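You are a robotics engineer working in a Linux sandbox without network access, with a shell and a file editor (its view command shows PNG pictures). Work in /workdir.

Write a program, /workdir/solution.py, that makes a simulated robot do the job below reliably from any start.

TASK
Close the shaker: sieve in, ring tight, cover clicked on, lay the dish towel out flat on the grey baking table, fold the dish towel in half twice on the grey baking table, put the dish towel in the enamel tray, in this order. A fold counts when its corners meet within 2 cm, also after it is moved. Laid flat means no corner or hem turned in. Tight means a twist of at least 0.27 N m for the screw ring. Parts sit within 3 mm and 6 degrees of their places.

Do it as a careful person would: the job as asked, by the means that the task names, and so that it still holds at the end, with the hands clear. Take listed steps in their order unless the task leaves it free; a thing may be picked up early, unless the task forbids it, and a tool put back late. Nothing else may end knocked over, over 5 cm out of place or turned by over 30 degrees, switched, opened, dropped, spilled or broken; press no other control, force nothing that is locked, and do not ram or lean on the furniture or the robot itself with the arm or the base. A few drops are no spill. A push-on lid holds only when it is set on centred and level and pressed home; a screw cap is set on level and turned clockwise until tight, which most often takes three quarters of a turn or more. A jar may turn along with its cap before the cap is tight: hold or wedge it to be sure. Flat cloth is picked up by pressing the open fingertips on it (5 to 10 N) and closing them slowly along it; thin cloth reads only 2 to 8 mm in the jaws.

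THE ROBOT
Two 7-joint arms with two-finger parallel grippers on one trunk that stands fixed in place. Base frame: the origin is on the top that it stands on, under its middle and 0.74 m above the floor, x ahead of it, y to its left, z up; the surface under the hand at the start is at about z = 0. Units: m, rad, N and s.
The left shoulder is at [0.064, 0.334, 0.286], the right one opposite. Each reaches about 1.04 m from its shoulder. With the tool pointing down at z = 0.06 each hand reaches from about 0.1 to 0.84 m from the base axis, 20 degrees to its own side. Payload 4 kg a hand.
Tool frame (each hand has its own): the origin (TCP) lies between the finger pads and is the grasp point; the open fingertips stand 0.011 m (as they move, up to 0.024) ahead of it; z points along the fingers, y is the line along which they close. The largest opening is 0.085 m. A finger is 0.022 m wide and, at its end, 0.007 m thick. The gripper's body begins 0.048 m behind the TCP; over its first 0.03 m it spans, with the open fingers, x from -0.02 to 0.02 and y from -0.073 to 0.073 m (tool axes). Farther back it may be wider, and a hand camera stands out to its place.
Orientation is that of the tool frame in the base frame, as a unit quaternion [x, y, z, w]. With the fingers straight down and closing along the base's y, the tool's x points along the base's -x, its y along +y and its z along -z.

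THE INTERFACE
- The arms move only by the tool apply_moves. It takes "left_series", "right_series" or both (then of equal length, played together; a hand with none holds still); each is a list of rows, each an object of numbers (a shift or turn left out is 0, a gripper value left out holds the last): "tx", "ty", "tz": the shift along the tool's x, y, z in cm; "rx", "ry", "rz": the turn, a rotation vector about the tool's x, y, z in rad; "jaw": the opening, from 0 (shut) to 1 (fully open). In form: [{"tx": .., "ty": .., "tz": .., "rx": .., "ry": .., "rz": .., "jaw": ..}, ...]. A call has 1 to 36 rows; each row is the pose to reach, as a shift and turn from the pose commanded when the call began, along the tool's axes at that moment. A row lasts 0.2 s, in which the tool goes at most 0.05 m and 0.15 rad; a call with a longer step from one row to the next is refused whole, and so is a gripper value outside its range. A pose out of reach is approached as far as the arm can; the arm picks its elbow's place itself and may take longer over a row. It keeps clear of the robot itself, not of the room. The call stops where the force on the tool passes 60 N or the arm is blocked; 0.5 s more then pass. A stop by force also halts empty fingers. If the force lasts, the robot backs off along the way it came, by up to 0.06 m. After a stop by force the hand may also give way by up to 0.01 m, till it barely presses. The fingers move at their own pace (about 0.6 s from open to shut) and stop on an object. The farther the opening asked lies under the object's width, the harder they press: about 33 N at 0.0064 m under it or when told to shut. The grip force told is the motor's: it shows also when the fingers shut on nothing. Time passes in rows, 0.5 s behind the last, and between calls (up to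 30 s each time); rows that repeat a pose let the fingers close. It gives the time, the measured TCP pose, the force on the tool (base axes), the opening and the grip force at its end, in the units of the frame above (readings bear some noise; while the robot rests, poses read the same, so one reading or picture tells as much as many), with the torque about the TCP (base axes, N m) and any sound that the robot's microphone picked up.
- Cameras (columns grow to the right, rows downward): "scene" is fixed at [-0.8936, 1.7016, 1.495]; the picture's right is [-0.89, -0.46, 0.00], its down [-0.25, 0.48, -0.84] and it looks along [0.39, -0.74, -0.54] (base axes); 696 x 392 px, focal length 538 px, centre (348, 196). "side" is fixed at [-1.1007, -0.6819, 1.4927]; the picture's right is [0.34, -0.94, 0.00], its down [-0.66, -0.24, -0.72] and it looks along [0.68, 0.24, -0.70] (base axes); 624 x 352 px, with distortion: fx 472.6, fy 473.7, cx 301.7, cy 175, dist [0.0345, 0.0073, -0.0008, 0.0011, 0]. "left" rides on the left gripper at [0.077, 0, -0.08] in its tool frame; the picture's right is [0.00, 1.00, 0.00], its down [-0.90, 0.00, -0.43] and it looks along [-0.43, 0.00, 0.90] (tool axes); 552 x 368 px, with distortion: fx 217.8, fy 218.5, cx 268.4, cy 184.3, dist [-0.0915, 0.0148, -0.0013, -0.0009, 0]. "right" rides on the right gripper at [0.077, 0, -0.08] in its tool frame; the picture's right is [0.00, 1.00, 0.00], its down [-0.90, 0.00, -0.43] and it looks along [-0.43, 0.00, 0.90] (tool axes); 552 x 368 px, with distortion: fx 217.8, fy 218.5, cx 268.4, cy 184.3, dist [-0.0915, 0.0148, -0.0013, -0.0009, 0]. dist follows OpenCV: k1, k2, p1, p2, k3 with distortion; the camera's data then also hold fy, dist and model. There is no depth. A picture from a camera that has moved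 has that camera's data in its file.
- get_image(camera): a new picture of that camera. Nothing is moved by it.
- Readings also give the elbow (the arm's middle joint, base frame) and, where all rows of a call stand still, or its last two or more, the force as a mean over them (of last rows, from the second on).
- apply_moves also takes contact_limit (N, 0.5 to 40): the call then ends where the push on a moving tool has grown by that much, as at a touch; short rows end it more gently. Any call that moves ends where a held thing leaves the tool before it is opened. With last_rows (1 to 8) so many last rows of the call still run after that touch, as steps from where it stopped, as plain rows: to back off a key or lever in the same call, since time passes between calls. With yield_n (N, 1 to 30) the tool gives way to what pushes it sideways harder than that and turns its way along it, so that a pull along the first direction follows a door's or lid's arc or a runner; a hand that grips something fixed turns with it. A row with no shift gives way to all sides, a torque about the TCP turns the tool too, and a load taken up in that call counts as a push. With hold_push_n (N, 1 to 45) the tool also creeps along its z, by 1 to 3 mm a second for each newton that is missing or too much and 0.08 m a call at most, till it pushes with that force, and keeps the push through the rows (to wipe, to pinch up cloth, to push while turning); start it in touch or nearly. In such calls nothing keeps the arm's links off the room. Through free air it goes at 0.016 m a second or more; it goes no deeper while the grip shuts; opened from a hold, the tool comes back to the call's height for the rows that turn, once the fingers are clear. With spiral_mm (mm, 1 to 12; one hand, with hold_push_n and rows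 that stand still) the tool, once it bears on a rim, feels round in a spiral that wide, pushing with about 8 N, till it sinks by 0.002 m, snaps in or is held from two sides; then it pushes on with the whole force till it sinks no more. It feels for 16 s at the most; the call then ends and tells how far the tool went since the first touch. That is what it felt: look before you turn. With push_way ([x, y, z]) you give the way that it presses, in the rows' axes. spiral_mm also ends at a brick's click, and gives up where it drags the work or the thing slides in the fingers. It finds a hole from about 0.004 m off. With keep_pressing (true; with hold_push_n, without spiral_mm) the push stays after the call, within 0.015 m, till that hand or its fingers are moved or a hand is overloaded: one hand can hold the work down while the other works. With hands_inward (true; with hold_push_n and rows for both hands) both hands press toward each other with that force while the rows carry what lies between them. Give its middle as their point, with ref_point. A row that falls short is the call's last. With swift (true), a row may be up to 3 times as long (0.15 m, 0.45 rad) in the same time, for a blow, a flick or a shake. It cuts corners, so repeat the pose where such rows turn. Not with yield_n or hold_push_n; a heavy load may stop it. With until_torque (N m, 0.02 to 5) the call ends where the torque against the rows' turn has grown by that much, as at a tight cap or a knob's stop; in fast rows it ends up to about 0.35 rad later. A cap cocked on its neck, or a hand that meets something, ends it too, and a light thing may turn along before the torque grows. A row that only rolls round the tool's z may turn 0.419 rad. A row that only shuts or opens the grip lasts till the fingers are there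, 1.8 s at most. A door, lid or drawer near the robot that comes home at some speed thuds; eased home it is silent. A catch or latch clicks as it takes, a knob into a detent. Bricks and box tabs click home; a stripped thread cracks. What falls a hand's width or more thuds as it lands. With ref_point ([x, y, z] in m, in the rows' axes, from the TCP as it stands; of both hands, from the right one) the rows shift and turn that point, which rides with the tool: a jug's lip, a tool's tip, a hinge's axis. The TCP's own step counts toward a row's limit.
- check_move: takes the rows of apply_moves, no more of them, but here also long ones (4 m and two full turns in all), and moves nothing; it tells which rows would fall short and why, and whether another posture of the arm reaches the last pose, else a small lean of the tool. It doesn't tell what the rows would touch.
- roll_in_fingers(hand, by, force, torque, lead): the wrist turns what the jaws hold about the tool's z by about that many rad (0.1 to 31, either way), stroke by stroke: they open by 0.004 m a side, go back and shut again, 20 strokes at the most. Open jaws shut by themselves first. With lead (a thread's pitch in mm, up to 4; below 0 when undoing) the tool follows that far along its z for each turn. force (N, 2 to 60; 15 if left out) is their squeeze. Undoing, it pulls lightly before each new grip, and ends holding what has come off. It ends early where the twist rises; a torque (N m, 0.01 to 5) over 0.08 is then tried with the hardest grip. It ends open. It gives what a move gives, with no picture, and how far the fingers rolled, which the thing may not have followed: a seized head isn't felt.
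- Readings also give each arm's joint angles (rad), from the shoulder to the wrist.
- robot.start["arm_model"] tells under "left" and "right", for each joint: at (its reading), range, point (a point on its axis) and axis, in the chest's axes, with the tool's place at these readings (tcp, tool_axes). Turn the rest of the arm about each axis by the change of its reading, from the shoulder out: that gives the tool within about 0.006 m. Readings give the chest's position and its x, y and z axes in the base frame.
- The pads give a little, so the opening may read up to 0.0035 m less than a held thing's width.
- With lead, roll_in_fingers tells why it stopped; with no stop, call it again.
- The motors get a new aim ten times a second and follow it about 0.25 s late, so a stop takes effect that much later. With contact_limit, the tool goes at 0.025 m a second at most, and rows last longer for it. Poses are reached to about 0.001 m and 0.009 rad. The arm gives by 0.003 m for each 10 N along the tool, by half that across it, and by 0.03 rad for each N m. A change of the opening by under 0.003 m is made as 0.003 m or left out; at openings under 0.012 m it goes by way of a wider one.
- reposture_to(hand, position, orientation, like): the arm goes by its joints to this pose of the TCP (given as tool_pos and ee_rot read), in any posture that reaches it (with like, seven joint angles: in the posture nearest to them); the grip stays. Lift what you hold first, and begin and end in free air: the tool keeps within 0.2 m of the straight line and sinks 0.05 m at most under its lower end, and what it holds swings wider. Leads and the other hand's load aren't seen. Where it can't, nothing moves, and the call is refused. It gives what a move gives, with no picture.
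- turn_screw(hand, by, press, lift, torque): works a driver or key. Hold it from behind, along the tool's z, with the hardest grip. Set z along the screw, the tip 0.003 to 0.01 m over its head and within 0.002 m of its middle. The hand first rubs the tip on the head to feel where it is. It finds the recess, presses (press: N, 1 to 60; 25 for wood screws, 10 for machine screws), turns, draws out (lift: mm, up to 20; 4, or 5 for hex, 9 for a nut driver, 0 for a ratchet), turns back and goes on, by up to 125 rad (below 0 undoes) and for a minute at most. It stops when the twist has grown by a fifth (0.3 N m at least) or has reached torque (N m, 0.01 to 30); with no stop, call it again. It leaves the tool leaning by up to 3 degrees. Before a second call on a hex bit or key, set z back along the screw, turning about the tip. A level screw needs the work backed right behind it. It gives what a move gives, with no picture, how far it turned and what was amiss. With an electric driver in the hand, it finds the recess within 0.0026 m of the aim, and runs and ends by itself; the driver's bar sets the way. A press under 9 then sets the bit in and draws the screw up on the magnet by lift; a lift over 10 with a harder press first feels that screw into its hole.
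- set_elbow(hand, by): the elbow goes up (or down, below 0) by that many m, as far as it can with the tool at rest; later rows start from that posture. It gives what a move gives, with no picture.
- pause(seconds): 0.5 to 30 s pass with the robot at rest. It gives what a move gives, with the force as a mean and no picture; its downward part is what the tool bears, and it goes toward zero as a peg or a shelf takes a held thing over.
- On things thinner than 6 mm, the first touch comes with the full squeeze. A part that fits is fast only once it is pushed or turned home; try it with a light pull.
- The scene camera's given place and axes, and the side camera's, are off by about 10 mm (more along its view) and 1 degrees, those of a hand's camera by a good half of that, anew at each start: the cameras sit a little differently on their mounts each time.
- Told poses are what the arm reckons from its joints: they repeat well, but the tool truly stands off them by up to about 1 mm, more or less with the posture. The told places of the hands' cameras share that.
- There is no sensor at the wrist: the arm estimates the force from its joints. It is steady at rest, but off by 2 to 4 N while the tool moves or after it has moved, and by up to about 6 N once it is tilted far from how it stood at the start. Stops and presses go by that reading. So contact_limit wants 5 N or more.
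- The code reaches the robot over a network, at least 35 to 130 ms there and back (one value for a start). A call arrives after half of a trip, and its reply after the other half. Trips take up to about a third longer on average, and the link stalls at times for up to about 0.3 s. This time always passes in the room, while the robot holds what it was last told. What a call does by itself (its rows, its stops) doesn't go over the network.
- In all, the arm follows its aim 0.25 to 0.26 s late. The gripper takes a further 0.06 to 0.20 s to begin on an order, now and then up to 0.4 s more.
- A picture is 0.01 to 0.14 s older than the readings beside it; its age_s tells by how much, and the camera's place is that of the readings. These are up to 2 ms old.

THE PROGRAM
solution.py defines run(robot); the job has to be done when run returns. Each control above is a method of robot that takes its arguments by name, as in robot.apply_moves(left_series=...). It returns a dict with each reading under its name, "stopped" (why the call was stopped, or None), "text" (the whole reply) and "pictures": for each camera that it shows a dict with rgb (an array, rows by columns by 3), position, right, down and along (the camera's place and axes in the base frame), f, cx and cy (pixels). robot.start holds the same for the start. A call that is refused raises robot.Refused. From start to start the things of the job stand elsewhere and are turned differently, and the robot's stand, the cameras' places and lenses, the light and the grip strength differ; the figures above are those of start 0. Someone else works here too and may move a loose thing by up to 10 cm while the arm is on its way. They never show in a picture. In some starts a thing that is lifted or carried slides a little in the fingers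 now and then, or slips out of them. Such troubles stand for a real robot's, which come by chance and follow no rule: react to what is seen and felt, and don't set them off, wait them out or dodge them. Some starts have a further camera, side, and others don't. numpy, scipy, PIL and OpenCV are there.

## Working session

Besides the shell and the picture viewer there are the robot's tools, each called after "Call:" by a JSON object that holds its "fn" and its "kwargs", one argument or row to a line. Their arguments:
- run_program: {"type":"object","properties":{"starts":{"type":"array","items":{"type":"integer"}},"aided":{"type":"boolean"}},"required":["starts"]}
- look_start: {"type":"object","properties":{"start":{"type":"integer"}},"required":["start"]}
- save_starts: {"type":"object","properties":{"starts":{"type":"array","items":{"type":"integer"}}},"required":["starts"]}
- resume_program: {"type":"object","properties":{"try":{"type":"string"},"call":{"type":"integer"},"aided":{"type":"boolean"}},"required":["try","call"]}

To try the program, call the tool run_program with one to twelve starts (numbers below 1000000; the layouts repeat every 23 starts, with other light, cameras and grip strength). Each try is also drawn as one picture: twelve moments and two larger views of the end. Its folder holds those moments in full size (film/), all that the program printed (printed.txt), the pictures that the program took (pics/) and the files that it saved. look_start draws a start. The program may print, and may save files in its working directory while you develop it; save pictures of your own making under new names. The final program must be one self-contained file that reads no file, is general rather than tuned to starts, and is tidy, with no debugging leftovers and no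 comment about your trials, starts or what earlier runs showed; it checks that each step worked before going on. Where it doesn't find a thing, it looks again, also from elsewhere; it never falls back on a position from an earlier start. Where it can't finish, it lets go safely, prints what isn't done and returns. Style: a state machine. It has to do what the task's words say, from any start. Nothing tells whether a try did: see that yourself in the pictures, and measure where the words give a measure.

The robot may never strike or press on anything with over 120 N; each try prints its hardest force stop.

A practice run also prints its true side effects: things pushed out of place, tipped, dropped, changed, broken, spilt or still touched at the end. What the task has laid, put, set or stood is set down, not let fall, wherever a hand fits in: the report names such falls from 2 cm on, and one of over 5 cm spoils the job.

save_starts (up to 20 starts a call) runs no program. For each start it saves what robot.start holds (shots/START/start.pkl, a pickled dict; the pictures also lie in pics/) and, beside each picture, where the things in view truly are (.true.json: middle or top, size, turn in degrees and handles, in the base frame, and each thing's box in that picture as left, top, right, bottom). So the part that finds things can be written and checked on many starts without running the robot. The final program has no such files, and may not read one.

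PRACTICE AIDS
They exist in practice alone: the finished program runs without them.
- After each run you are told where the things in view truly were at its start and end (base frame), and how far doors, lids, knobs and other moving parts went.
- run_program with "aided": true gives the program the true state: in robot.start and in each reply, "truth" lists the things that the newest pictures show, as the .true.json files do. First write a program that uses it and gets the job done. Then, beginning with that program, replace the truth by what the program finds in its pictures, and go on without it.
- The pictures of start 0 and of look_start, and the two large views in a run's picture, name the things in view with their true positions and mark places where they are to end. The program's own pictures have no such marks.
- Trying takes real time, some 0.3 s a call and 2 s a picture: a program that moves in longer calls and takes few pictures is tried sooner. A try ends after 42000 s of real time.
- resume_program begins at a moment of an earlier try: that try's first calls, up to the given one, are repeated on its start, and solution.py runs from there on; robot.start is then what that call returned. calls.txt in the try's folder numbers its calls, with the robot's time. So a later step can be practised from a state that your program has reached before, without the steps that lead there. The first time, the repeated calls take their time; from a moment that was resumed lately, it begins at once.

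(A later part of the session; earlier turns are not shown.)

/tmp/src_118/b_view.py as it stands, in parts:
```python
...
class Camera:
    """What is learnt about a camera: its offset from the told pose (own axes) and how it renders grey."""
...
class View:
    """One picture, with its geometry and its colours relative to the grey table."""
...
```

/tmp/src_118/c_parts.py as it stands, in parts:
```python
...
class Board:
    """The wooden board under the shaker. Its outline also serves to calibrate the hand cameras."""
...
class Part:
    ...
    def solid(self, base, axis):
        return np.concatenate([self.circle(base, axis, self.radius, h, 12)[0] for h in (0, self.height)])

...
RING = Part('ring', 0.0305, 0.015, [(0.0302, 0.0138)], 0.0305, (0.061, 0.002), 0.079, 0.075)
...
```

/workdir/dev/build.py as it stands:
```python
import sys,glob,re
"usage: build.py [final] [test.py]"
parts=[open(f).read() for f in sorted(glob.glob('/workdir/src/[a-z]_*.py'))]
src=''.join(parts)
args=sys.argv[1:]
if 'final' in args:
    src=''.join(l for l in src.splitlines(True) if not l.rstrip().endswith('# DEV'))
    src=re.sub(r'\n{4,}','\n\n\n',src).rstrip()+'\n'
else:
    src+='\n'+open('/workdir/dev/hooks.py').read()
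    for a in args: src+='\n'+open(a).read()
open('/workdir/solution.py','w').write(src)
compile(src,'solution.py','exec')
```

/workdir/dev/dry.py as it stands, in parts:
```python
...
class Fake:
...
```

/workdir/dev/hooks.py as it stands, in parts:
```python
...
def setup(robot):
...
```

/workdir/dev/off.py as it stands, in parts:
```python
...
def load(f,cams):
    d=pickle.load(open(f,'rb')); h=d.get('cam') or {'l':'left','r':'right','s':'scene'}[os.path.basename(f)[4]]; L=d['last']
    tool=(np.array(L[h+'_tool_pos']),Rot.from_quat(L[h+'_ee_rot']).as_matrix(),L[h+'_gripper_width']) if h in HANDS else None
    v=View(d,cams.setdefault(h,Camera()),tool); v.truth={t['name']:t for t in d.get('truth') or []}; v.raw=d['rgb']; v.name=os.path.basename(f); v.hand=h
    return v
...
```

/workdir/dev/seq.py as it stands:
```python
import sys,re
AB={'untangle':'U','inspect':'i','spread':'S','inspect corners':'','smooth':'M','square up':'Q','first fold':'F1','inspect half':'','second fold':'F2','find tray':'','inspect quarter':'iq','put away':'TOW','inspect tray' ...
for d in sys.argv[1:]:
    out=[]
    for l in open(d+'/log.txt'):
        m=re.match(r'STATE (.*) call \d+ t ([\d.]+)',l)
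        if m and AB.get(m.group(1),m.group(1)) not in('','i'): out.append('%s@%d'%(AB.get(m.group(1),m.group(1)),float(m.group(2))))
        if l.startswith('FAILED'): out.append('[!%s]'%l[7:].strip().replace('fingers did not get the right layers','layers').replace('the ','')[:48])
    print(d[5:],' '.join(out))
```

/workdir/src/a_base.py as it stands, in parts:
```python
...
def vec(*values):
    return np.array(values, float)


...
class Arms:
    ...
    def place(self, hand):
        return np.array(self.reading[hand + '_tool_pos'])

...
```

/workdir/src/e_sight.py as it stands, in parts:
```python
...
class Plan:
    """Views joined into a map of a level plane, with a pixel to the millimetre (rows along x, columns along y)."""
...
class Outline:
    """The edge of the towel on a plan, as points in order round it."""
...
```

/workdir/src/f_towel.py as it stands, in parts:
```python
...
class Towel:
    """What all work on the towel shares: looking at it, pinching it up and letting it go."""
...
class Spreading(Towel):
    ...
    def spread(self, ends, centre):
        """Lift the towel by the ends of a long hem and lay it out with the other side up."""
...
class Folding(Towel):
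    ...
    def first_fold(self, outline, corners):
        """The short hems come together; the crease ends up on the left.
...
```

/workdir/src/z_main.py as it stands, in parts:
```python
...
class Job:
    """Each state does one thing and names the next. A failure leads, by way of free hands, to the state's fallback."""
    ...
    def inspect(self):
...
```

```bash
cd /workdir; cat > dev/t.py <<'EOF'
def run(robot):
    job=setup(robot); job.until=640; job.run('turn to towel')
EOF
python3 dev/build.py dev/t.py; python3 dev/lint.py; cat > dev/dry2.py <<'EOF'
import sys,glob,pickle,numpy as np,os,random
exec(open('/workdir/dev/dry.py').read().split("job=Job(Fake())")[0])
def view(f):
    p=pickle.load(open(f,'rb')); cam=Camera(); cam.mount,cam.grey=p['mount'],p['grey']; h=p['cam']; LL=p['last']
    return View(p,cam,(np.array(LL[h+'_tool_pos']),Rot.from_quat(LL[h+'_ee_rot']).as_matrix(),LL[h+'_gripper_width']))
def outline(d,n):
    return Outline(Plan([view('/workdir/runs/%s/p%03d%s.pkl'%(d,k,h)) for k,h in((n-1,'l'),(n,'r'))],Towel.MIDDLE,(0.25,0.38),[RING.solid(vec(0.196,0.125,0.087),Z)]))
def new():
    job=Job(Fake()); job.spreading,job.folding=[k(job.arms,job.eyes,Board(vec(0.135,0.16,0,0.1,0.125)),[]) for k in (Spreading,Folding)]; return job
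random.choice=lambda l:l[-1]
for d,n in (('118_start400',254),('118_start405',292),('118_start408',290),('118_start411',320)):
    job=new(); o=outline(d,n); job.spreading.survey=lambda:o; print(job.inspect(),job.first_fold(),job.folding.pale)
for n in (434,452,470,488,506):
    job=new(); o=outline('118_start409',n); job.spreading.survey=lambda:o; x=0.64 if n in(434,470,506) else 0.34
    job.spreading.last_held=[vec(x,.23,.013),vec(x,-.23,.013)]; print(job.inspect(),[t.place[:2] for t in job.hem],job.spread(),job.spreading.last_held)
EOF
python3 dev/dry2.py; grep -c . /tmp/dry/log.txt
```

```text
CALL 2157 cv2.line(im, (int(q[1]), int(q[0])), (int(r[1]), int(r[0])), (255, 255, 255) if tip.angle < 1.9 else (0, 0, 0)
unused: ['peek', 'restore']
inspect corners inspect half [ True  True]
inspect corners inspect half [False  True]
inspect corners inspect half [False  True]
inspect corners inspect half [ True  True]
spread [array([ 0.503, -0.269]), array([0.371, 0.138])] inspect [array([0.64 , 0.257, 0.013]), array([ 0.64 , -0.257,  0.013])]
spread [array([ 0.344, -0.232]), array([0.322, 0.252])] inspect [array([0.64 , 0.257, 0.013]), array([ 0.64 , -0.257,  0.013])]
spread [array([ 0.475, -0.287]), array([0.424, 0.202])] inspect [array([0.64 , 0.257, 0.013]), array([ 0.64 , -0.257,  0.013])]
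spread [array([ 0.508, -0.268]), array([0.596, 0.162])] inspect [array([0.34 , 0.257, 0.013]), array([ 0.34 , -0.257,  0.013])]
spread [array([ 0.442, -0.274]), array([0.398, 0.18 ])] inspect [array([0.64 , 0.257, 0.013]), array([ 0.64 , -0.257,  0.013])]
8969
```

Call:
{"fn": "run_program", "kwargs": {
  "starts": [200,201,202,203,204,205,206,207,208,209,210,211],
  "aided": true
}}

```text
start 200: the program ran to its end; ended at 694 s after 400 calls; force stops 0; side effects: none; picture: runs/119_start200/film.png
truly, at the start (base frame, m): sieve top middle [0.13, 0.218, 0.022], turned 110.0 degrees; screw ring middle [0.012, 0.205, 0.019], turned -106.0 degrees; dust cover middle [0.262, 0.214, 0.016], turned 15.0 degrees; dish towel middle [0.158, -0.199, 0.024], its own corners [[0.228, -0.318, 0.001], [0.122, -0.197, 0.001], [0.014, -0.17, 0.001], [0.248, -0.248, 0.044]], 18% lying open; grey baking table top [0.33, -0.23, 0.0], turned 90.0 degrees; towel tray top [0.158, -0.66, 0.004], turned -68.0 degrees; shaker can middle [0.195, 0.125, 0.055], turned -90.0 degrees
truly, at the end (base frame, m): sieve top middle [0.13, 0.218, 0.022], turned 110.0 degrees; screw ring middle [0.012, 0.205, 0.019], turned -106.0 degrees; dust cover middle [0.262, 0.214, 0.016], turned 15.0 degrees; dish towel middle [0.543, 0.047, 0.005], its own corners [[0.537, 0.317, 0.001], [0.395, -0.114, 0.015], [0.6, -0.223, 0.013], [0.492, 0.203, 0.011]], 62% lying open; grey baking table top [0.33, -0.23, 0.0], turned 90.0 degrees; towel tray top [0.158, -0.66, 0.004], turned -68.0 degrees; shaker can middle [0.195, 0.125, 0.055], turned -90.0 degrees
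truly, parts that move: pink mailer front wall turns from 90 (shut) to 0 (open) degrees: 0 at the start, 0 to 0 on the way, 0 at the end; pink mailer back wall turns from 90 (shut) to 0 (open) degrees: -0 at the start, -0 to -0 on the way, -0 at the end; pink mailer left front ear turns from 90 (shut) to 0 (open) degrees: -0 at the start, -0 to -0 on the way, -0 at the end; pink mailer lid turns from 90 (shut) to 0 (open) degrees: -0 at the start, -0 to -0 on the way, -0 at the end; pink mailer left lid wing turns from 90 (shut) to 0 (open) degrees: 0 at the start, 0 to 0 on the way, 0 at the end; pink mailer tuck flap turns from 90 (shut) to 0 (open) degrees: -0 at the start, -0 to -0 on the way, -0 at the end; pink mailer left inner wall turns from 90 (shut) to 0 (open) degrees: 0 at the start, 0 to 0 on the way, 0 at the end; pink mailer left outer wall turns from 90 (shut) to 0 (open) degrees: 0 at the start, 0 to 0 on the way, 0 at the end
spread, at 90 s: a pose was out of reach
spread, at 131 s: the right fingers did not get the right layers (6.0 mm)
spread, at 242 s: the right fingers did not get the right layers (1.2 mm)
inspect tray, at 574 s: the corners lie 26 mm apart
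take out, at 609 s: the towel is not in view

start 201: the program ran to its end; ended at 735 s after 445 calls; force stops 0; side effects: none; picture: runs/119_start201/film.png
truly, at the start (base frame, m): sieve top middle [0.241, 0.22, 0.022], turned 167.0 degrees; screw ring middle [0.113, 0.213, 0.02], turned -166.0 degrees; dust cover middle [0.096, 0.129, 0.019], turned 103.0 degrees; dish towel middle [0.151, -0.221, 0.029], its own corners [[0.255, -0.288, 0.001], [0.116, -0.236, 0.001], [0.011, -0.237, 0.001], [0.252, -0.252, 0.048]], 16% lying open; grey baking table top [0.33, -0.23, 0.0], turned 90.0 degrees; towel tray top [0.176, -0.661, 0.004], turned -65.0 degrees; enamel tray middle [0.176, -0.661, 0.014], turned -65.0 degrees
truly, at the end (base frame, m): sieve top middle [0.241, 0.22, 0.022], turned 167.0 degrees; screw ring middle [0.113, 0.213, 0.02], turned -166.0 degrees; dust cover middle [0.096, 0.129, 0.019], turned 103.0 degrees; dish towel middle [0.153, -0.644, 0.008], its own corners [[0.183, -0.529, 0.036], [0.183, -0.52, 0.041], [0.2, -0.516, 0.036], [0.214, -0.514, 0.005]], 27% lying open; grey baking table top [0.33, -0.23, 0.0], turned 90.0 degrees; towel tray top [0.176, -0.661, 0.004], turned -65.0 degrees; enamel tray middle [0.176, -0.661, 0.014], turned -65.0 degrees; shaker can middle [0.195, 0.125, 0.055], turned -90.0 degrees; small drying board middle [0.135, 0.16, 0.006], turned -90.0 degrees
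truly, parts that move: pink mailer front wall turns from 90 (shut) to 0 (open) degrees: 0 at the start, 0 to 0 on the way, 0 at the end; pink mailer back wall turns from 90 (shut) to 0 (open) degrees: -0 at the start, -0 to -0 on the way, -0 at the end; pink mailer left front ear turns from 90 (shut) to 0 (open) degrees: -0 at the start, -0 to -0 on the way, -0 at the end; pink mailer left outer wall turns from 90 (shut) to 0 (open) degrees: 0 at the start, 0 to 0 on the way, 0 at the end; pink mailer left back ear turns from 90 (shut) to 0 (open) degrees: 0 at the start, 0 to 0 on the way, 0 at the end; pink mailer lid turns from 90 (shut) to 0 (open) degrees: -0 at the start, -0 to -0 on the way, -0 at the end; pink mailer left lid wing turns from 90 (shut) to 0 (open) degrees: 0 at the start, 0 to 0 on the way, 0 at the end; pink mailer left inner wall turns from 90 (shut) to 0 (open) degrees: 0 at the start, 0 to 0 on the way, 0 at the end
inspect quarter, at 311 s: the corners do not meet
inspect tray, at 733 s: the corners lie 40 mm apart

start 202: the program ran to its end; ended at 710 s after 431 calls; force stops 0; side effects: none; picture: runs/119_start202/film.png
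truly, at the start (base frame, m): sieve top middle [0.242, 0.208, 0.022], turned -134.0 degrees; screw ring middle [0.008, 0.197, 0.018], turned 20.0 degrees; dust cover middle [0.1, 0.191, 0.019], turned 166.0 degrees; dish towel middle [0.236, -0.25, 0.028], its own corners [[0.321, -0.333, 0.001], [0.207, -0.238, 0.001], [0.109, -0.24, 0.001], [0.331, -0.29, 0.032]], 14% lying open; grey baking table top [0.33, -0.23, 0.0], turned 90.0 degrees; towel tray top [0.133, -0.56, 0.004], turned -91.0 degrees; enamel tray middle [0.133, -0.56, 0.014], turned -91.0 degrees
truly, at the end (base frame, m): sieve top middle [0.242, 0.208, 0.022], turned -134.0 degrees; screw ring middle [0.008, 0.197, 0.018], turned 20.0 degrees; dust cover middle [0.1, 0.191, 0.019], turned 166.0 degrees; dish towel middle [0.551, -0.049, 0.004], its own corners [[0.568, -0.304, 0.039], [0.377, 0.07, 0.013], [0.653, 0.248, 0.013], [0.423, -0.152, 0.001]], 57% lying open; towel tray top [0.133, -0.56, 0.004], turned -91.0 degrees; shaker can middle [0.195, 0.125, 0.055], turned -90.0 degrees
truly, parts that move: pink mailer right front ear turns from 90 (shut) to 0 (open) degrees: -0 at the start, -0 to -0 on the way, -0 at the end; pink mailer front wall turns from 90 (shut) to 0 (open) degrees: 0 at the start, 0 to 0 on the way, 0 at the end; pink mailer left front ear turns from 90 (shut) to 0 (open) degrees: -0 at the start, -0 to -0 on the way, -0 at the end
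inspect quarter, at 360 s: the corners lie 36 mm apart
inspect quarter, at 628 s: the corners lie 18 mm apart

start 203: the program ran to its end; ended at 644 s after 380 calls; force stops 0; side effects: none; picture: runs/119_start203/film.png
truly, at the start (base frame, m): sieve top middle [0.217, 0.224, 0.022], turned -157.0 degrees; screw ring middle [0.032, 0.219, 0.02], turned 65.0 degrees; dust cover middle [0.122, 0.115, 0.019], turned -5.0 degrees; dish towel middle [0.122, -0.193, 0.03], its own corners [[0.192, -0.29, 0.001], [0.091, -0.173, 0.001], [-0.004, -0.155, 0.001], [0.176, -0.261, 0.035]], 14% lying open; grey baking table top [0.33, -0.23, 0.0], turned 90.0 degrees; towel tray top [0.115, -0.653, 0.004], turned -89.0 degrees; shaker can middle [0.195, 0.125, 0.055], turned -90.0 degrees
truly, at the end (base frame, m): sieve top middle [0.217, 0.224, 0.022], turned -157.0 degrees; screw ring middle [0.032, 0.219, 0.02], turned 65.0 degrees; dust cover middle [0.122, 0.115, 0.019], turned -5.0 degrees; dish towel middle [0.494, -0.004, 0.001], its own corners [[0.32, -0.244, 0.007], [0.326, 0.243, 0.001], [0.664, 0.242, 0.001], [0.656, -0.248, 0.008]], 99% lying open; grey baking table top [0.33, -0.23, 0.0], turned 90.0 degrees; towel tray top [0.115, -0.653, 0.004], turned -89.0 degrees; shaker can middle [0.195, 0.125, 0.055], turned -90.0 degrees; small drying board middle [0.135, 0.16, 0.006], turned -90.0 degrees
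second fold, at 237 s: the right fingers did not get the right layers (2.5 mm)
inspect half, at 246 s: the corners do not meet
untangle, at 400 s: the left hand does not hold the towel

start 204: the program ran to its end; ended at 663 s after 450 calls; force stops 0; side effects: none; picture: runs/119_start204/film.png
truly, at the start (base frame, m): sieve top middle [0.19, 0.212, 0.022], turned -90.0 degrees; screw ring middle [0.034, 0.197, 0.02], turned 20.0 degrees; dust cover middle [0.263, 0.199, 0.016], turned 64.0 degrees; dish towel middle [0.23, -0.211, 0.029], its own corners [[0.331, -0.274, 0.001], [0.193, -0.222, 0.001], [0.074, -0.234, 0.001], [0.334, -0.224, 0.05]], 16% lying open; grey baking table top [0.33, -0.23, 0.0], turned 90.0 degrees
truly, at the end (base frame, m): sieve top middle [0.19, 0.212, 0.022], turned -90.0 degrees; screw ring middle [0.034, 0.197, 0.02], turned 20.0 degrees; dust cover middle [0.289, 0.27, 0.007], turned 69.0 degrees; dish towel middle [0.451, 0.017, 0.004], its own corners [[0.306, -0.1, 0.009], [0.305, -0.092, 0.009], [0.598, -0.098, 0.002], [0.598, -0.097, 0.003]], 44% lying open; grey baking table top [0.33, -0.23, 0.0], turned 90.0 degrees; shaker can middle [0.195, 0.125, 0.055], turned -90.0 degrees; small drying board middle [0.135, 0.16, 0.006], turned -90.0 degrees
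truly, parts that move: pink mailer back wall turns from 90 (shut) to 0 (open) degrees: -0 at the start, -0 to -0 on the way, -0 at the end; pink mailer right back ear turns from 90 (shut) to 0 (open) degrees: 0 at the start, 0 to 0 on the way, 0 at the end; pink mailer right outer wall turns from 90 (shut) to 0 (open) degrees: -0 at the start, -0 to -0 on the way, -0 at the end; pink mailer front wall turns from 90 (shut) to 0 (open) degrees: 0 at the start, 0 to 0 on the way, 0 at the end; pink mailer lid turns from 90 (shut) to 0 (open) degrees: -0 at the start, -0 to -0 on the way, -0 at the end; pink mailer left outer wall turns from 90 (shut) to 0 (open) degrees: 0 at the start, 0 to 0 on the way, 0 at the end; pink mailer right front ear turns from 90 (shut) to 0 (open) degrees: -0 at the start, -0 to -0 on the way, -0 at the end; pink mailer right lid wing turns from 90 (shut) to 0 (open) degrees: 0 at the start, 0 to 0 on the way, 0 at the end
untangle, at 85 s: stopped in row 19 (right hand): the held thing left the tool; the commanded pose is now the measured one
spread, at 405 s: the left fingers did not get the right layers (0.6 mm)
second fold, at 652 s: the right fingers did not get the right layers (2.6 mm)
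inspect half, at 661 s: the corners do not meet

start 205: the program ran to its end; ended at 657 s after 392 calls; force stops 0; side effects: none; picture: runs/119_start205/film.png
truly, at the start (base frame, m): sieve top middle [0.265, 0.21, 0.018], turned 12.0 degrees; screw ring middle [0.094, 0.227, 0.02], turned -133.0 degrees; dust cover middle [0.1, 0.054, 0.016], turned -85.0 degrees; dish towel middle [0.18, -0.188, 0.027], its own corners [[0.28, -0.267, 0.001], [0.147, -0.192, 0.001], [0.008, -0.181, 0.008], [0.27, -0.231, 0.032]], 16% lying open; grey baking table top [0.33, -0.23, 0.0], turned 90.0 degrees; towel tray top [0.182, -0.64, 0.004], turned -63.0 degrees; enamel tray middle [0.182, -0.64, 0.014], turned -63.0 degrees
truly, at the end (base frame, m): sieve top middle [0.265, 0.21, 0.018], turned 12.0 degrees; screw ring middle [0.094, 0.227, 0.02], turned -133.0 degrees; dust cover middle [0.1, 0.054, 0.016], turned -85.0 degrees; dish towel middle [0.168, -0.652, 0.008], its own corners [[0.214, -0.517, 0.015], [0.218, -0.522, 0.017], [0.224, -0.52, 0.007], [0.214, -0.516, 0.012]], 26% lying open; grey baking table top [0.33, -0.23, 0.0], turned 90.0 degrees; towel tray top [0.182, -0.64, 0.004], turned -63.0 degrees; enamel tray middle [0.182, -0.64, 0.014], turned -63.0 degrees; shaker can middle [0.195, 0.125, 0.055], turned -90.0 degrees; small drying board middle [0.135, 0.16, 0.006], turned -90.0 degrees
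truly, parts that move: pink mailer front wall turns from 90 (shut) to 0 (open) degrees: 0 at the start, 0 to 0 on the way, 0 at the end; pink mailer back wall turns from 90 (shut) to 0 (open) degrees: -0 at the start, -0 to -0 on the way, -0 at the end; pink mailer left front ear turns from 90 (shut) to 0 (open) degrees: -0 at the start, -0 to -0 on the way, -0 at the end; pink mailer left outer wall turns from 90 (shut) to 0 (open) degrees: 0 at the start, 0 to 0 on the way, 0 at the end; pink mailer left back ear turns from 90 (shut) to 0 (open) degrees: 0 at the start, 0 to 0 on the way, 0 at the end; pink mailer lid turns from 90 (shut) to 0 (open) degrees: -0 at the start, -0 to -0 on the way, -0 at the end; pink mailer left lid wing turns from 90 (shut) to 0 (open) degrees: 0 at the start, 0 to 0 on the way, 0 at the end; pink mailer left inner wall turns from 90 (shut) to 0 (open) degrees: 0 at the start, 0 to 0 on the way, 0 at the end
second fold, at 224 s: the right fingers did not get the right layers (2.3 mm)
inspect half, at 233 s: the corners do not meet
spread, at 411 s: a pose was out of reach
Done: sieve in, ring tight, cover clicked on, towel laid flat, first fold, second fold, towel in the tray

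start 206: the program ran to its end; ended at 646 s after 413 calls; force stops 0; side effects: none; picture: runs/119_start206/film.png
truly, at the start (base frame, m): sieve top middle [0.19, 0.212, 0.022], turned -90.0 degrees; screw ring middle [0.006, 0.206, 0.017], turned -66.0 degrees; dust cover middle [0.117, 0.101, 0.019], turned 173.0 degrees; dish towel middle [0.222, -0.136, 0.025], its own corners [[0.293, -0.248, 0.001], [0.181, -0.148, 0.001], [0.095, -0.137, 0.011], [0.311, -0.154, 0.047]], 19% lying open; grey baking table top [0.33, -0.23, 0.0], turned 90.0 degrees; towel tray top [0.166, -0.661, 0.004], turned -89.0 degrees; enamel tray middle [0.166, -0.661, 0.014], turned -89.0 degrees; shaker can middle [0.195, 0.125, 0.055], turned -90.0 degrees
truly, at the end (base frame, m): sieve top middle [0.19, 0.2, 0.022], turned -91.0 degrees; screw ring middle [0.003, 0.202, 0.017], turned -71.0 degrees; dust cover middle [0.113, 0.091, 0.019], turned 172.0 degrees; dish towel middle [0.5, -0.015, 0.001], its own corners [[0.33, -0.257, 0.001], [0.352, 0.207, 0.001], [0.671, 0.226, 0.003], [0.655, -0.249, 0.013]], 97% lying open; grey baking table top [0.33, -0.23, 0.0], turned 90.0 degrees; towel tray top [0.166, -0.661, 0.004], turned -89.0 degrees; pink mailer tuck flap middle [0.617, -0.21, -0.356], turned to -0.0 degrees (shut 90.0, open 0.0)
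truly, parts that move: pink mailer lid turns from 90 (shut) to 0 (open) degrees: -0 at the start, -0 to -0 on the way, -0 at the end; pink mailer tuck flap turns from 90 (shut) to 0 (open) degrees: -0 at the start, -0 to -0 on the way, -0 at the end
smooth, at 308 s: the towel's corner is not in view
inspect quarter, at 463 s: the corners do not meet

start 207: the program ran to its end; ended at 720 s after 439 calls; force stops 0; side effects: none; picture: runs/119_start207/film.png
truly, at the start (base frame, m): sieve top middle [0.218, 0.227, 0.022], turned -108.0 degrees; screw ring middle [0.04, 0.197, 0.02], turned 28.0 degrees; dust cover middle [0.08, 0.115, 0.019], turned -90.0 degrees; dish towel middle [0.241, -0.214, 0.027], its own corners [[0.339, -0.291, 0.001], [0.202, -0.223, 0.001], [0.114, -0.237, 0.003], [0.339, -0.244, 0.043]], 16% lying open; grey baking table top [0.33, -0.23, 0.0], turned 90.0 degrees; towel tray top [0.156, -0.574, 0.004], turned -103.0 degrees; enamel tray middle [0.156, -0.574, 0.014], turned -103.0 degrees
truly, at the end (base frame, m): sieve top middle [0.218, 0.227, 0.022], turned -108.0 degrees; screw ring middle [0.04, 0.197, 0.02], turned 28.0 degrees; dust cover middle [0.08, 0.115, 0.019], turned -90.0 degrees; dish towel middle [0.514, 0.01, 0.001], its own corners [[0.68, -0.229, 0.014], [0.679, 0.246, 0.012], [0.349, 0.257, 0.001], [0.369, -0.207, 0.001]], 99% lying open; grey baking table top [0.33, -0.23, 0.0], turned 90.0 degrees; towel tray top [0.156, -0.574, 0.004], turned -103.0 degrees; shaker can middle [0.195, 0.125, 0.055], turned -90.0 degrees; small drying board middle [0.135, 0.16, 0.006], turned -90.0 degrees; enamel tray middle [0.156, -0.574, 0.014], turned -103.0 degrees; pink mailer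 middle [0.315, -0.21, -0.356], turned -90.0 degrees; pink mailer back wall middle [0.418, -0.21, -0.356], turned to -0.0 degrees (shut 90.0, open 0.0); pink mailer right outer wall middle [0.315, -0.355, -0.356], turned to -0.0 degrees (shut 90.0, open 0.0); pink mailer right back ear middle [0.417, -0.345, -0.356], turned to 0.0 degrees (shut 90.0, open 0.0); pink mailer front wall middle [0.212, -0.21, -0.356], turned to 0.0 degrees (shut 90.0, open 0.0)
truly, parts that move: pink mailer right outer wall turns from 90 (shut) to 0 (open) degrees: -0 at the start, -0 to -0 on the way, -0 at the end; pink mailer right back ear turns from 90 (shut) to 0 (open) degrees: 0 at the start, 0 to 0 on the way, 0 at the end; pink mailer back wall turns from 90 (shut) to 0 (open) degrees: -0 at the start, -0 to -0 on the way, -0 at the end; pink mailer right front ear turns from 90 (shut) to 0 (open) degrees: -0 at the start, -0 to -0 on the way, -0 at the end; pink mailer front wall turns from 90 (shut) to 0 (open) degrees: 0 at the start, 0 to 0 on the way, 0 at the end; pink mailer right inner wall turns from 90 (shut) to 0 (open) degrees: 0 at the start, 0 to 0 on the way, 0 at the end; pink mailer right lid wing turns from 90 (shut) to 0 (open) degrees: 0 at the start, 0 to 0 on the way, 0 at the end; pink mailer lid turns from 90 (shut) to 0 (open) degrees: -0 at the start, -0 to -0 on the way, -0 at the end
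inspect tray, at 346 s: the corners lie 26 mm apart
take out, at 381 s: the towel is not in view

start 208: the program ran to its end; ended at 742 s after 441 calls; force stops 0; side effects: none; picture: runs/119_start208/film.png
truly, at the start (base frame, m): sieve top middle [0.254, 0.226, 0.022], turned 124.0 degrees; screw ring middle [0.042, 0.196, 0.02], turned 75.0 degrees; dust cover middle [0.105, 0.069, 0.019], turned 72.0 degrees; dish towel middle [0.198, -0.257, 0.027], its own corners [[0.27, -0.358, 0.001], [0.169, -0.237, 0.001], [0.075, -0.198, 0.001], [0.274, -0.304, 0.048]], 15% lying open; grey baking table top [0.33, -0.23, 0.0], turned 90.0 degrees; towel tray top [0.174, -0.555, 0.004], turned -91.0 degrees; enamel tray middle [0.174, -0.555, 0.014], turned -91.0 degrees; shaker can middle [0.195, 0.125, 0.055], turned -90.0 degrees
truly, at the end (base frame, m): sieve top middle [0.254, 0.226, 0.022], turned 124.0 degrees; screw ring middle [0.042, 0.196, 0.02], turned 75.0 degrees; dust cover middle [0.105, 0.069, 0.019], turned 72.0 degrees; dish towel middle [0.542, 0.01, 0.003], its own corners [[0.605, -0.288, 0.001], [0.384, 0.12, 0.017], [0.583, 0.309, 0.012], [0.392, -0.114, 0.001]], 58% lying open; grey baking table top [0.33, -0.23, 0.0], turned 90.0 degrees; towel tray top [0.174, -0.555, 0.004], turned -91.0 degrees; shaker can middle [0.195, 0.125, 0.055], turned -90.0 degrees
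truly, parts that move: pink mailer right outer wall turns from 90 (shut) to 0 (open) degrees: -0 at the start, -0 to -0 on the way, -0 at the end; pink mailer right front ear turns from 90 (shut) to 0 (open) degrees: -0 at the start, -0 to -0 on the way, -0 at the end; pink mailer right inner wall turns from 90 (shut) to 0 (open) degrees: 0 at the start, 0 to 0 on the way, 0 at the end; pink mailer front wall turns from 90 (shut) to 0 (open) degrees: 0 at the start, 0 to 0 on the way, 0 at the end; pink mailer back wall turns from 90 (shut) to 0 (open) degrees: -0 at the start, -0 to -0 on the way, -0 at the end; pink mailer lid turns from 90 (shut) to 0 (open) degrees: -0 at the start, -0 to -0 on the way, -0 at the end; pink mailer left inner wall turns from 90 (shut) to 0 (open) degrees: 0 at the start, 0 to 0 on the way, 0 at the end; pink mailer left back ear turns from 90 (shut) to 0 (open) degrees: 0 at the start, 0 to 0 on the way, 0 at the end
inspect tray, at 341 s: the corners lie 19 mm apart
inspect quarter, at 604 s: the corners do not meet

start 209: the program ran to its end; ended at 654 s after 387 calls; force stops 0; side effects: none; picture: runs/119_start209/film.png
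truly, at the start (base frame, m): sieve top middle [0.165, 0.235, 0.022], turned -178.0 degrees; screw ring middle [0.239, 0.202, 0.02], turned -97.0 degrees; dust cover middle [0.033, 0.177, 0.019], turned 113.0 degrees; dish towel middle [0.242, -0.225, 0.029], its own corners [[0.319, -0.31, 0.001], [0.211, -0.21, 0.001], [0.09, -0.17, 0.001], [0.323, -0.282, 0.038]], 16% lying open; grey baking table top [0.33, -0.23, 0.0], turned 90.0 degrees; towel tray top [0.171, -0.57, 0.004], turned -112.0 degrees; enamel tray middle [0.171, -0.57, 0.014], turned -112.0 degrees; shaker can middle [0.195, 0.125, 0.055], turned -90.0 degrees
truly, at the end (base frame, m): sieve top middle [0.165, 0.235, 0.022], turned -178.0 degrees; screw ring middle [0.239, 0.202, 0.02], turned -97.0 degrees; dust cover middle [0.033, 0.177, 0.019], turned 113.0 degrees; dish towel middle [0.465, -0.19, 0.011], its own corners [[0.456, 0.086, 0.006], [0.509, -0.336, 0.001], [0.464, -0.228, 0.051], [0.53, -0.108, 0.001]], 26% lying open; grey baking table top [0.33, -0.23, 0.0], turned 90.0 degrees; towel tray top [0.171, -0.57, 0.004], turned -112.0 degrees; enamel tray middle [0.171, -0.57, 0.014], turned -112.0 degrees
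truly, parts that move: pink mailer back wall turns from 90 (shut) to 0 (open) degrees: -0 at the start, -0 to -0 on the way, -0 at the end; pink mailer right outer wall turns from 90 (shut) to 0 (open) degrees: -0 at the start, -0 to -0 on the way, -0 at the end; pink mailer right back ear turns from 90 (shut) to 0 (open) degrees: 0 at the start, 0 to 0 on the way, 0 at the end; pink mailer front wall turns from 90 (shut) to 0 (open) degrees: 0 at the start, 0 to 0 on the way, 0 at the end; pink mailer right lid wing turns from 90 (shut) to 0 (open) degrees: 0 at the start, 0 to 0 on the way, 0 at the end; pink mailer lid turns from 90 (shut) to 0 (open) degrees: -0 at the start, -0 to -0 on the way, -0 at the end; pink mailer left back ear turns from 90 (shut) to 0 (open) degrees: 0 at the start, 0 to 0 on the way, 0 at the end; pink mailer left inner wall turns from 90 (shut) to 0 (open) degrees: 0 at the start, 0 to 0 on the way, 0 at the end
second fold, at 434 s: the right fingers did not get the right layers (2.4 mm)
inspect half, at 444 s: the corners do not meet
untangle, at 576 s: stopped in row 15 (left hand): the held thing left the tool; the commanded pose is now the measured one
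untangle, at 607 s: the towel could not be pinched up
untangle, at 630 s: the towel could not be pinched up
untangle, at 652 s: the towel could not be pinched up

start 210: the program ran to its end; ended at 694 s after 466 calls; force stops 0; side effects: none; picture: runs/119_start210/film.png
truly, at the start (base frame, m): sieve top middle [0.226, 0.212, 0.022], turned 130.0 degrees; dust cover middle [0.112, 0.088, 0.019], turned 70.0 degrees; dish towel middle [0.156, -0.186, 0.025], its own corners [[0.227, -0.292, 0.001], [0.125, -0.169, 0.001], [0.03, -0.14, 0.003], [0.232, -0.243, 0.026]], 15% lying open; grey baking table top [0.33, -0.23, 0.0], turned 90.0 degrees
truly, at the end (base frame, m): sieve top middle [0.226, 0.212, 0.022], turned 130.0 degrees; screw ring middle [0.041, 0.22, 0.02], turned -144.0 degrees; dust cover middle [0.112, 0.088, 0.019], turned 70.0 degrees; dish towel middle [0.535, -0.013, 0.003], its own corners [[0.622, 0.28, 0.001], [0.433, -0.098, 0.001], [0.587, -0.308, 0.027], [0.338, 0.095, 0.01]], 61% lying open; grey baking table top [0.33, -0.23, 0.0], turned 90.0 degrees; shaker can middle [0.195, 0.125, 0.055], turned -90.0 degrees
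second fold, at 552 s: the right fingers did not get the right layers (2.4 mm)
inspect half, at 561 s: the corners do not meet

start 211: the program ran to its end; ended at 673 s after 418 calls; force stops 0; side effects: none; picture: runs/119_start211/film.png
truly, at the start (base frame, m): sieve top middle [0.263, 0.229, 0.018], turned -85.0 degrees; screw ring middle [0.047, 0.229, 0.02], turned -90.0 degrees; dust cover middle [0.08, 0.115, 0.019], turned -90.0 degrees; dish towel middle [0.193, -0.237, 0.025], its own corners [[0.267, -0.345, 0.001], [0.157, -0.23, 0.001], [0.082, -0.209, 0.013], [0.257, -0.311, 0.041]], 16% lying open; grey baking table top [0.33, -0.23, 0.0], turned 90.0 degrees; towel tray top [0.133, -0.55, 0.004], turned -100.0 degrees; shaker can middle [0.195, 0.125, 0.055], turned -90.0 degrees
truly, at the end (base frame, m): sieve top middle [0.263, 0.229, 0.018], turned -85.0 degrees; screw ring middle [0.047, 0.229, 0.02], turned -90.0 degrees; dust cover middle [0.08, 0.115, 0.019], turned -90.0 degrees; dish towel middle [0.444, -0.026, 0.004], its own corners [[0.56, 0.053, 0.003], [0.56, 0.051, 0.001], [0.56, 0.045, 0.01], [0.542, 0.081, 0.002]], 27% lying open; grey baking table top [0.33, -0.23, 0.0], turned 90.0 degrees; towel tray top [0.133, -0.55, 0.004], turned -100.0 degrees; shaker can middle [0.195, 0.125, 0.055], turned -90.0 degrees; small drying board middle [0.135, 0.16, 0.006], turned -90.0 degrees
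truly, parts that move: pink mailer right outer wall turns from 90 (shut) to 0 (open) degrees: -0 at the start, -0 to -0 on the way, -0 at the end; pink mailer right front ear turns from 90 (shut) to 0 (open) degrees: -0 at the start, -0 to -0 on the way, -0 at the end; pink mailer right inner wall turns from 90 (shut) to 0 (open) degrees: 0 at the start, 0 to 0 on the way, 0 at the end; pink mailer front wall turns from 90 (shut) to 0 (open) degrees: 0 at the start, 0 to 0 on the way, 0 at the end; pink mailer left inner wall turns from 90 (shut) to 0 (open) degrees: 0 at the start, 0 to 0 on the way, 0 at the end; pink mailer left outer wall turns from 90 (shut) to 0 (open) degrees: 0 at the start, 0 to 0 on the way, 0 at the end; pink mailer left front ear turns from 90 (shut) to 0 (open) degrees: -0 at the start, -0 to -0 on the way, -0 at the end
inspect quarter, at 264 s: the corners do not meet
spread, at 373 s: the right fingers did not get the right layers (12.5 mm)
spread, at 400 s: the right fingers did not get the right layers (11.3 mm)
inspect quarter, at 672 s: the corners do not meet
```

```bash
cd /workdir; cp -r src /tmp/src_119; python3 dev/seq.py runs/119_start* | cut -c1-600; python3 dev/stack.py runs/119_start* | grep -v "pressed\|quarter  x" | cut -c1-150
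```

```text
119_start200 U@17 S@69 [!spread a pose was out of reach] S@109 [!spread right layers (6.0 mm)] S@139 S@177 S@221 [!spread right layers (1.2 mm)] S@251 U@283 S@363 M@401 Q@439 Q@454 F1@470 F2@495 iq@539 TOW@548 it@564 [!inspect tray corners lie 26 mm apart] take out@575 [!take out towel is not in view] U@622
119_start201 U@17 S@100 M@135 Q@209 F1@226 F2@258 iq@305 [!inspect quarter corners do not meet] U@314 S@388 S@423 M@454 S@530 M@567 F1@612 F2@644 iq@691 TOW@701 it@721 [!inspect tray corners lie 40 mm apart] take out@734
119_start202 U@27 S@106 M@145 S@200 M@226 F1@270 F2@303 iq@350 [!inspect quarter corners lie 36 mm apart] U@363 S@445 M@478 Q@509 Q@525 F1@545 F2@571 iq@618 [!inspect quarter corners lie 18 mm apart] U@631
119_start203 U@18 S@100 M@137 Q@167 F1@182 F2@214 [!second fold right layers (2.5 mm)] [!inspect half corners do not meet] U@248 S@329 U@367 [!untangle left hand does not hold towel] U@403 S@487 M@531 S@571 M@603
119_start204 U@17 [!untangle stopped in row 19 (right hand): held th] U@97 S@146 S@184 S@221 M@258 S@307 M@339 S@389 [!spread left layers (0.6 mm)] M@409 S@445 M@482 S@542 M@570 F1@602 F2@629 [!second fold right layers (2.6 mm)] [!inspect half corners do not meet]
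119_start205 U@16 S@93 M@125 Q@154 F1@170 F2@201 [!second fold right layers (2.3 mm)] [!inspect half corners do not meet] U@236 S@357 S@392 [!spread a pose was out of reach] S@436 S@466 M@496 Q@538 F1@555 F2@580 iq@621 TOW@630 it@645
119_start206 U@17 S@100 S@132 S@163 M@192 S@242 M@272 [!smooth towel's corner is not in view] S@311 M@345 F1@387 F2@413 iq@457 [!inspect quarter corners do not meet] U@465 S@548 S@586 S@620
119_start207 U@16 S@97 S@136 M@179 Q@222 F1@238 F2@264 iq@311 TOW@321 it@336 [!inspect tray corners lie 26 mm apart] take out@347 [!take out towel is not in view] U@393 U@476 S@559 S@602 M@636
119_start208 U@17 S@96 S@131 M@172 Q@201 Q@217 F1@233 F2@265 iq@307 TOW@317 it@331 [!inspect tray corners lie 19 mm apart] take out@342 S@420 M@459 Q@488 Q@504 F1@519 F2@546 iq@592 [!inspect quarter corners do not meet] U@607
119_start209 U@17 U@99 U@186 S@265 M@308 Q@348 Q@364 F1@380 F2@411 [!second fold right layers (2.4 mm)] [!inspect half corners do not meet] U@446 [!untangle stopped in row 15 (left hand): held thi] U@587 [!untangle towel could not be pinched up] U@610 [!untangle towel could not be pinched up] U@633 [!untangle towel could not be pinched up]
119_start210 U@17 S@95 S@132 S@168 M@198 S@240 M@267 S@325 M@359 S@407 M@448 F1@503 F2@529 [!second fold right layers (2.4 mm)] [!inspect half corners do not meet] U@564
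119_start211 U@15 S@67 S@101 M@132 Q@163 F1@179 F2@211 iq@258 [!inspect quarter corners do not meet] U@267 S@355 [!spread right layers (12.5 mm)] S@382 [!spread right layers (11.3 mm)] S@409 M@450 S@492 M@526 Q@562 F1@578 F2@611 iq@658 [!inspect quarter corners do not meet]
119_start200 order 3210 flat z [ 4 16  1 16] half: lower short y 7 3 lower-upper x 4 -4 [2.3, -4.0, -0.2, -4.4]
   landed   x [ 0 -4 -8  0] y [ -5   0  -1 -13] z [12  2  1  1] gap 15 (2D 15)
   taut     x [ -2  -6 -10   0] y [ -4   0   0 -12] z [10  3  1  1] gap 16 (2D 16)
       STAGGER left 5
   tray     x [-17 -18 -17   0] y [ -6   0   0 -13] z [15  7  5  5] gap 22 (2D 22)
       STAGGER right 26
       FAILED inspect tray the corners lie 26 mm apart
119_start201 order 3210 flat z [5 1 8 1] half: lower short y -4 23 lower-upper x -8 8 [-0.7, -6.6, -4.5, -8.1]
   landed   x [  -9 -142 -217    0] y [-111    0 -159 -109] z [7 6 1 1] gap 223 (2D 223)
   taut     x [ -10 -146 -219    0] y [-130    0 -159 -129] z [11  8  1  1] gap 221 (2D 221)
       FAILED inspect quarter the corners do not meet
119_start201 order 0123 flat z [8 4 8 3] half: lower short y 2 0 lower-upper x 1 -8 [1.3, 3.1, 1.5, 3.7]
   landed   x [-10 -12   0 -13] y [ -4   0  -5 -45] z [12  3  4  1] gap 45 (2D 45)
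   taut     x [ -9 -10   0 -16] y [ -4   0  -6 -46] z [6 1 1 0] gap 46 (2D 46)
       STAGGER left 12
   tray     x [-33 -27 -12   0] y [ -7   0  -8 -16] z [36 41 36  5] gap 48 (2D 34)
       STAGGER right 40
       FAILED inspect tray the corners lie 40 mm apart
119_start202 order 3210 flat z [ 7  1  2 14] half: lower short y -1 2 lower-upper x 0 -7 [3.8, -3.6, -4.2, -6.6]
   landed   x [ -8  -1 -26   0] y [-24 -26   0 -39] z [15  5  1  1] gap 47 (2D 47)
   taut     x [ -6   0 -21   0] y [-27 -27   0 -37] z [17  3  1  1] gap 43 (2D 43)
       STAGGER left 36
       FAILED inspect quarter the corners lie 36 mm apart
119_start202 order 0123 flat z [2 4 5 1] half: lower short y 10 7 lower-upper x 4 2 [0.3, 6.4, 1.8, 5.5]
   landed   x [  0 -16 -18 -15] y [-6  0 -1 -8] z [6 3 1 1] gap 19 (2D 18)
   taut     x [  0 -19 -20 -16] y [-8  0 -1 -8] z [14  3  2  1] gap 25 (2D 22)
       STAGGER left 18
       FAILED inspect quarter the corners lie 18 mm apart
119_start203 order 0123 flat z [3 4 1 1] half: lower short y 15 3 lower-upper x -19 -3 [4.3, 7.1, 1.3, 6.0]
       FAILED second fold the right fingers did not get the right l
   half     x [   0  -16 -305 -303] y [-28 -12   0  -2] z [2 1 1 2] gap 306 (2D 306)
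   half     x [   0  -16 -305 -303] y [-28 -12   0  -2] z [2 1 1 2] gap 306 (2D 306)
       FAILED inspect half the corners do not meet
119_start204 order 3210 flat z [1 1 1 1] half: lower short y 1 9 lower-upper x -1 1 [-0.7, -5.8, 0.5, -6.6]
       FAILED second fold the right fingers did not get the right l
   half     x [   0    0 -291 -291] y [-34 -35   0  -8] z [3 2 9 9] gap 293 (2D 293)
   half     x [   0    0 -291 -291] y [-34 -35   0  -8] z [3 2 9 9] gap 293 (2D 293)
       FAILED inspect half the corners do not meet
119_start205 order 3210 flat z [4 1 1 1] half: lower short y -2 5 lower-upper x -4 -5 [-1.0, -7.9, -0.7, -6.0]
       FAILED second fold the right fingers did not get the right l
   half     x [   0   -1 -319 -313] y [-46 -51   0  -6] z [6 1 3 2] gap 322 (2D 322)
   half     x [   0   -1 -319 -313] y [-46 -51   0  -6] z [6 1 3 2] gap 322 (2D 322)
       FAILED inspect half the corners do not meet
119_start205 order 1032 flat z [7 1 3 1] half: lower short y 0 0 lower-upper x -4 -4 [-0.5, -1.0, -0.5, 0.7]
   landed   x [-3 -2 -2  0] y [ -5   0  -1 -13] z [13  9  6  2] gap 15 (2D 13)
   taut     x [-6 -3 -1  0] y [ -2  -2   0 -13] z [17 13  3  1] gap 20 (2D 13)
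       STAGGER left 5
   tray     x [-6 -7 -6  0] y [-7 -1  0 -9] z [17 15 12  7] gap 13 (2D 11)
       STAGGER right 18
119_start206 order 3210 flat z [1 1 5 8] half: lower short y -1 7 lower-upper x 0 -8 [-0.2, -6.6, -3.2, -8.5]
   landed   x [-12 -13 -37   0] y [-30 -15   0 -30] z [10 14  1  1] gap 48 (2D 48)
   taut     x [-10 -11 -36   0] y [-50 -34   0 -50] z [8 9 1 1] gap 62 (2D 62)
       FAILED inspect quarter the corners do not meet
119_start207 order 3210 flat z [5 7 1 2] half: lower short y -1 20 lower-upper x -3 -3 [-3.0, -7.2, 0.3, -5.9]
   landed   x [ -3   0 -25  -3] y [ -3   0 -12 -13] z [11  7  1  2] gap 28 (2D 28)
   taut     x [ -1   0 -25  -3] y [ -3   0 -12 -12] z [7 5 1 1] gap 28 (2D 28)
       STAGGER left 1
   tray     x [-19 -19 -17   0] y [ -7  -4   0 -13] z [13 12  5  5] gap 22 (2D 21)
       STAGGER right 26
       FAILED inspect tray the corners lie 26 mm apart
119_start208 order 0123 flat z [3 1 1 1] half: lower short y -2 4 lower-upper x 3 1 [1.8, 2.0, 0.8, 3.8]
   landed   x [-4 -4 -1  0] y [ -8   0  -3 -13] z [9 5 4 3] gap 14 (2D 14)
   taut     x [-1 -3 -1  0] y [ -6   0  -2 -13] z [8 4 1 1] gap 14 (2D 14)
       STAGGER left 5
   tray     x [-23 -13  -5   0] y [-15   0  -3 -16] z [15 14  7  8] gap 24 (2D 23)
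       STAGGER right 19
       FAILED inspect tray the corners lie 19 mm apart
119_start208 order 3210 flat z [8 7 6 1] half: lower short y -2 3 lower-upper x -3 -8 [-0.5, -8.4, -1.7, -5.0]
   landed   x [ -2   0 -21  -1] y [-26 -33   0 -30] z [14  3  4  1] gap 39 (2D 39)
   taut     x [  0  -1 -18   0] y [-27 -34   0 -30] z [8 2 2 1] gap 38 (2D 38)
       FAILED inspect quarter the corners do not meet
119_start209 order 3210 flat z [ 9 14  2  3] half: lower short y -2 6 lower-upper x -3 -8 [1.0, -4.5, -3.0, -4.0]
       FAILED second fold the right fingers did not get the right l
   half     x [   0    0 -315 -304] y [-42 -46   0  -8] z [16  1  1  4] gap 319 (2D 318)
   half     x [   0    0 -315 -304] y [-42 -46   0  -8] z [16  1  1  4] gap 319 (2D 318)
       FAILED inspect half the corners do not meet
119_start210 order 3210 flat z [ 9  1 11  6] half: lower short y -3 6 lower-upper x -3 -6 [2.0, -4.4, -4.0, -5.8]
       FAILED second fold the right fingers did not get the right l
   half     x [   0   -2 -302 -297] y [-41 -46   0  -7] z [14  7  5  9] gap 305 (2D 305)
   half     x [   0   -2 -302 -297] y [-41 -46   0  -7] z [14  7  5  9] gap 305 (2D 305)
       FAILED inspect half the corners do not meet
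119_start211 order 3210 flat z [4 1 1 3] half: lower short y -3 21 lower-upper x -6 0 [0.8, -5.7, -1.5, -8.4]
   landed   x [-13   0 -51 -10] y [-10 -22   0 -18] z [8 5 1 1] gap 56 (2D 56)
   taut     x [ -7   0 -48 -10] y [-13 -25   0 -20] z [4 2 1 1] gap 54 (2D 54)
       FAILED inspect quarter the corners do not meet
119_start211 order 2301 flat z [4 1 1 1] half: lower short y 0 -1 lower-upper x 13 7 [1.8, -0.2, 2.0, 3.6]
   landed   x [ -1 -17   0  -1] y [-37   0 -29 -30] z [10  2  3  1] gap 41 (2D 40)
   taut     x [ -1 -14   0  -1] y [-39   0 -30 -30] z [6 2 2 1] gap 41 (2D 41)
       FAILED inspect quarter the corners do not meet
```

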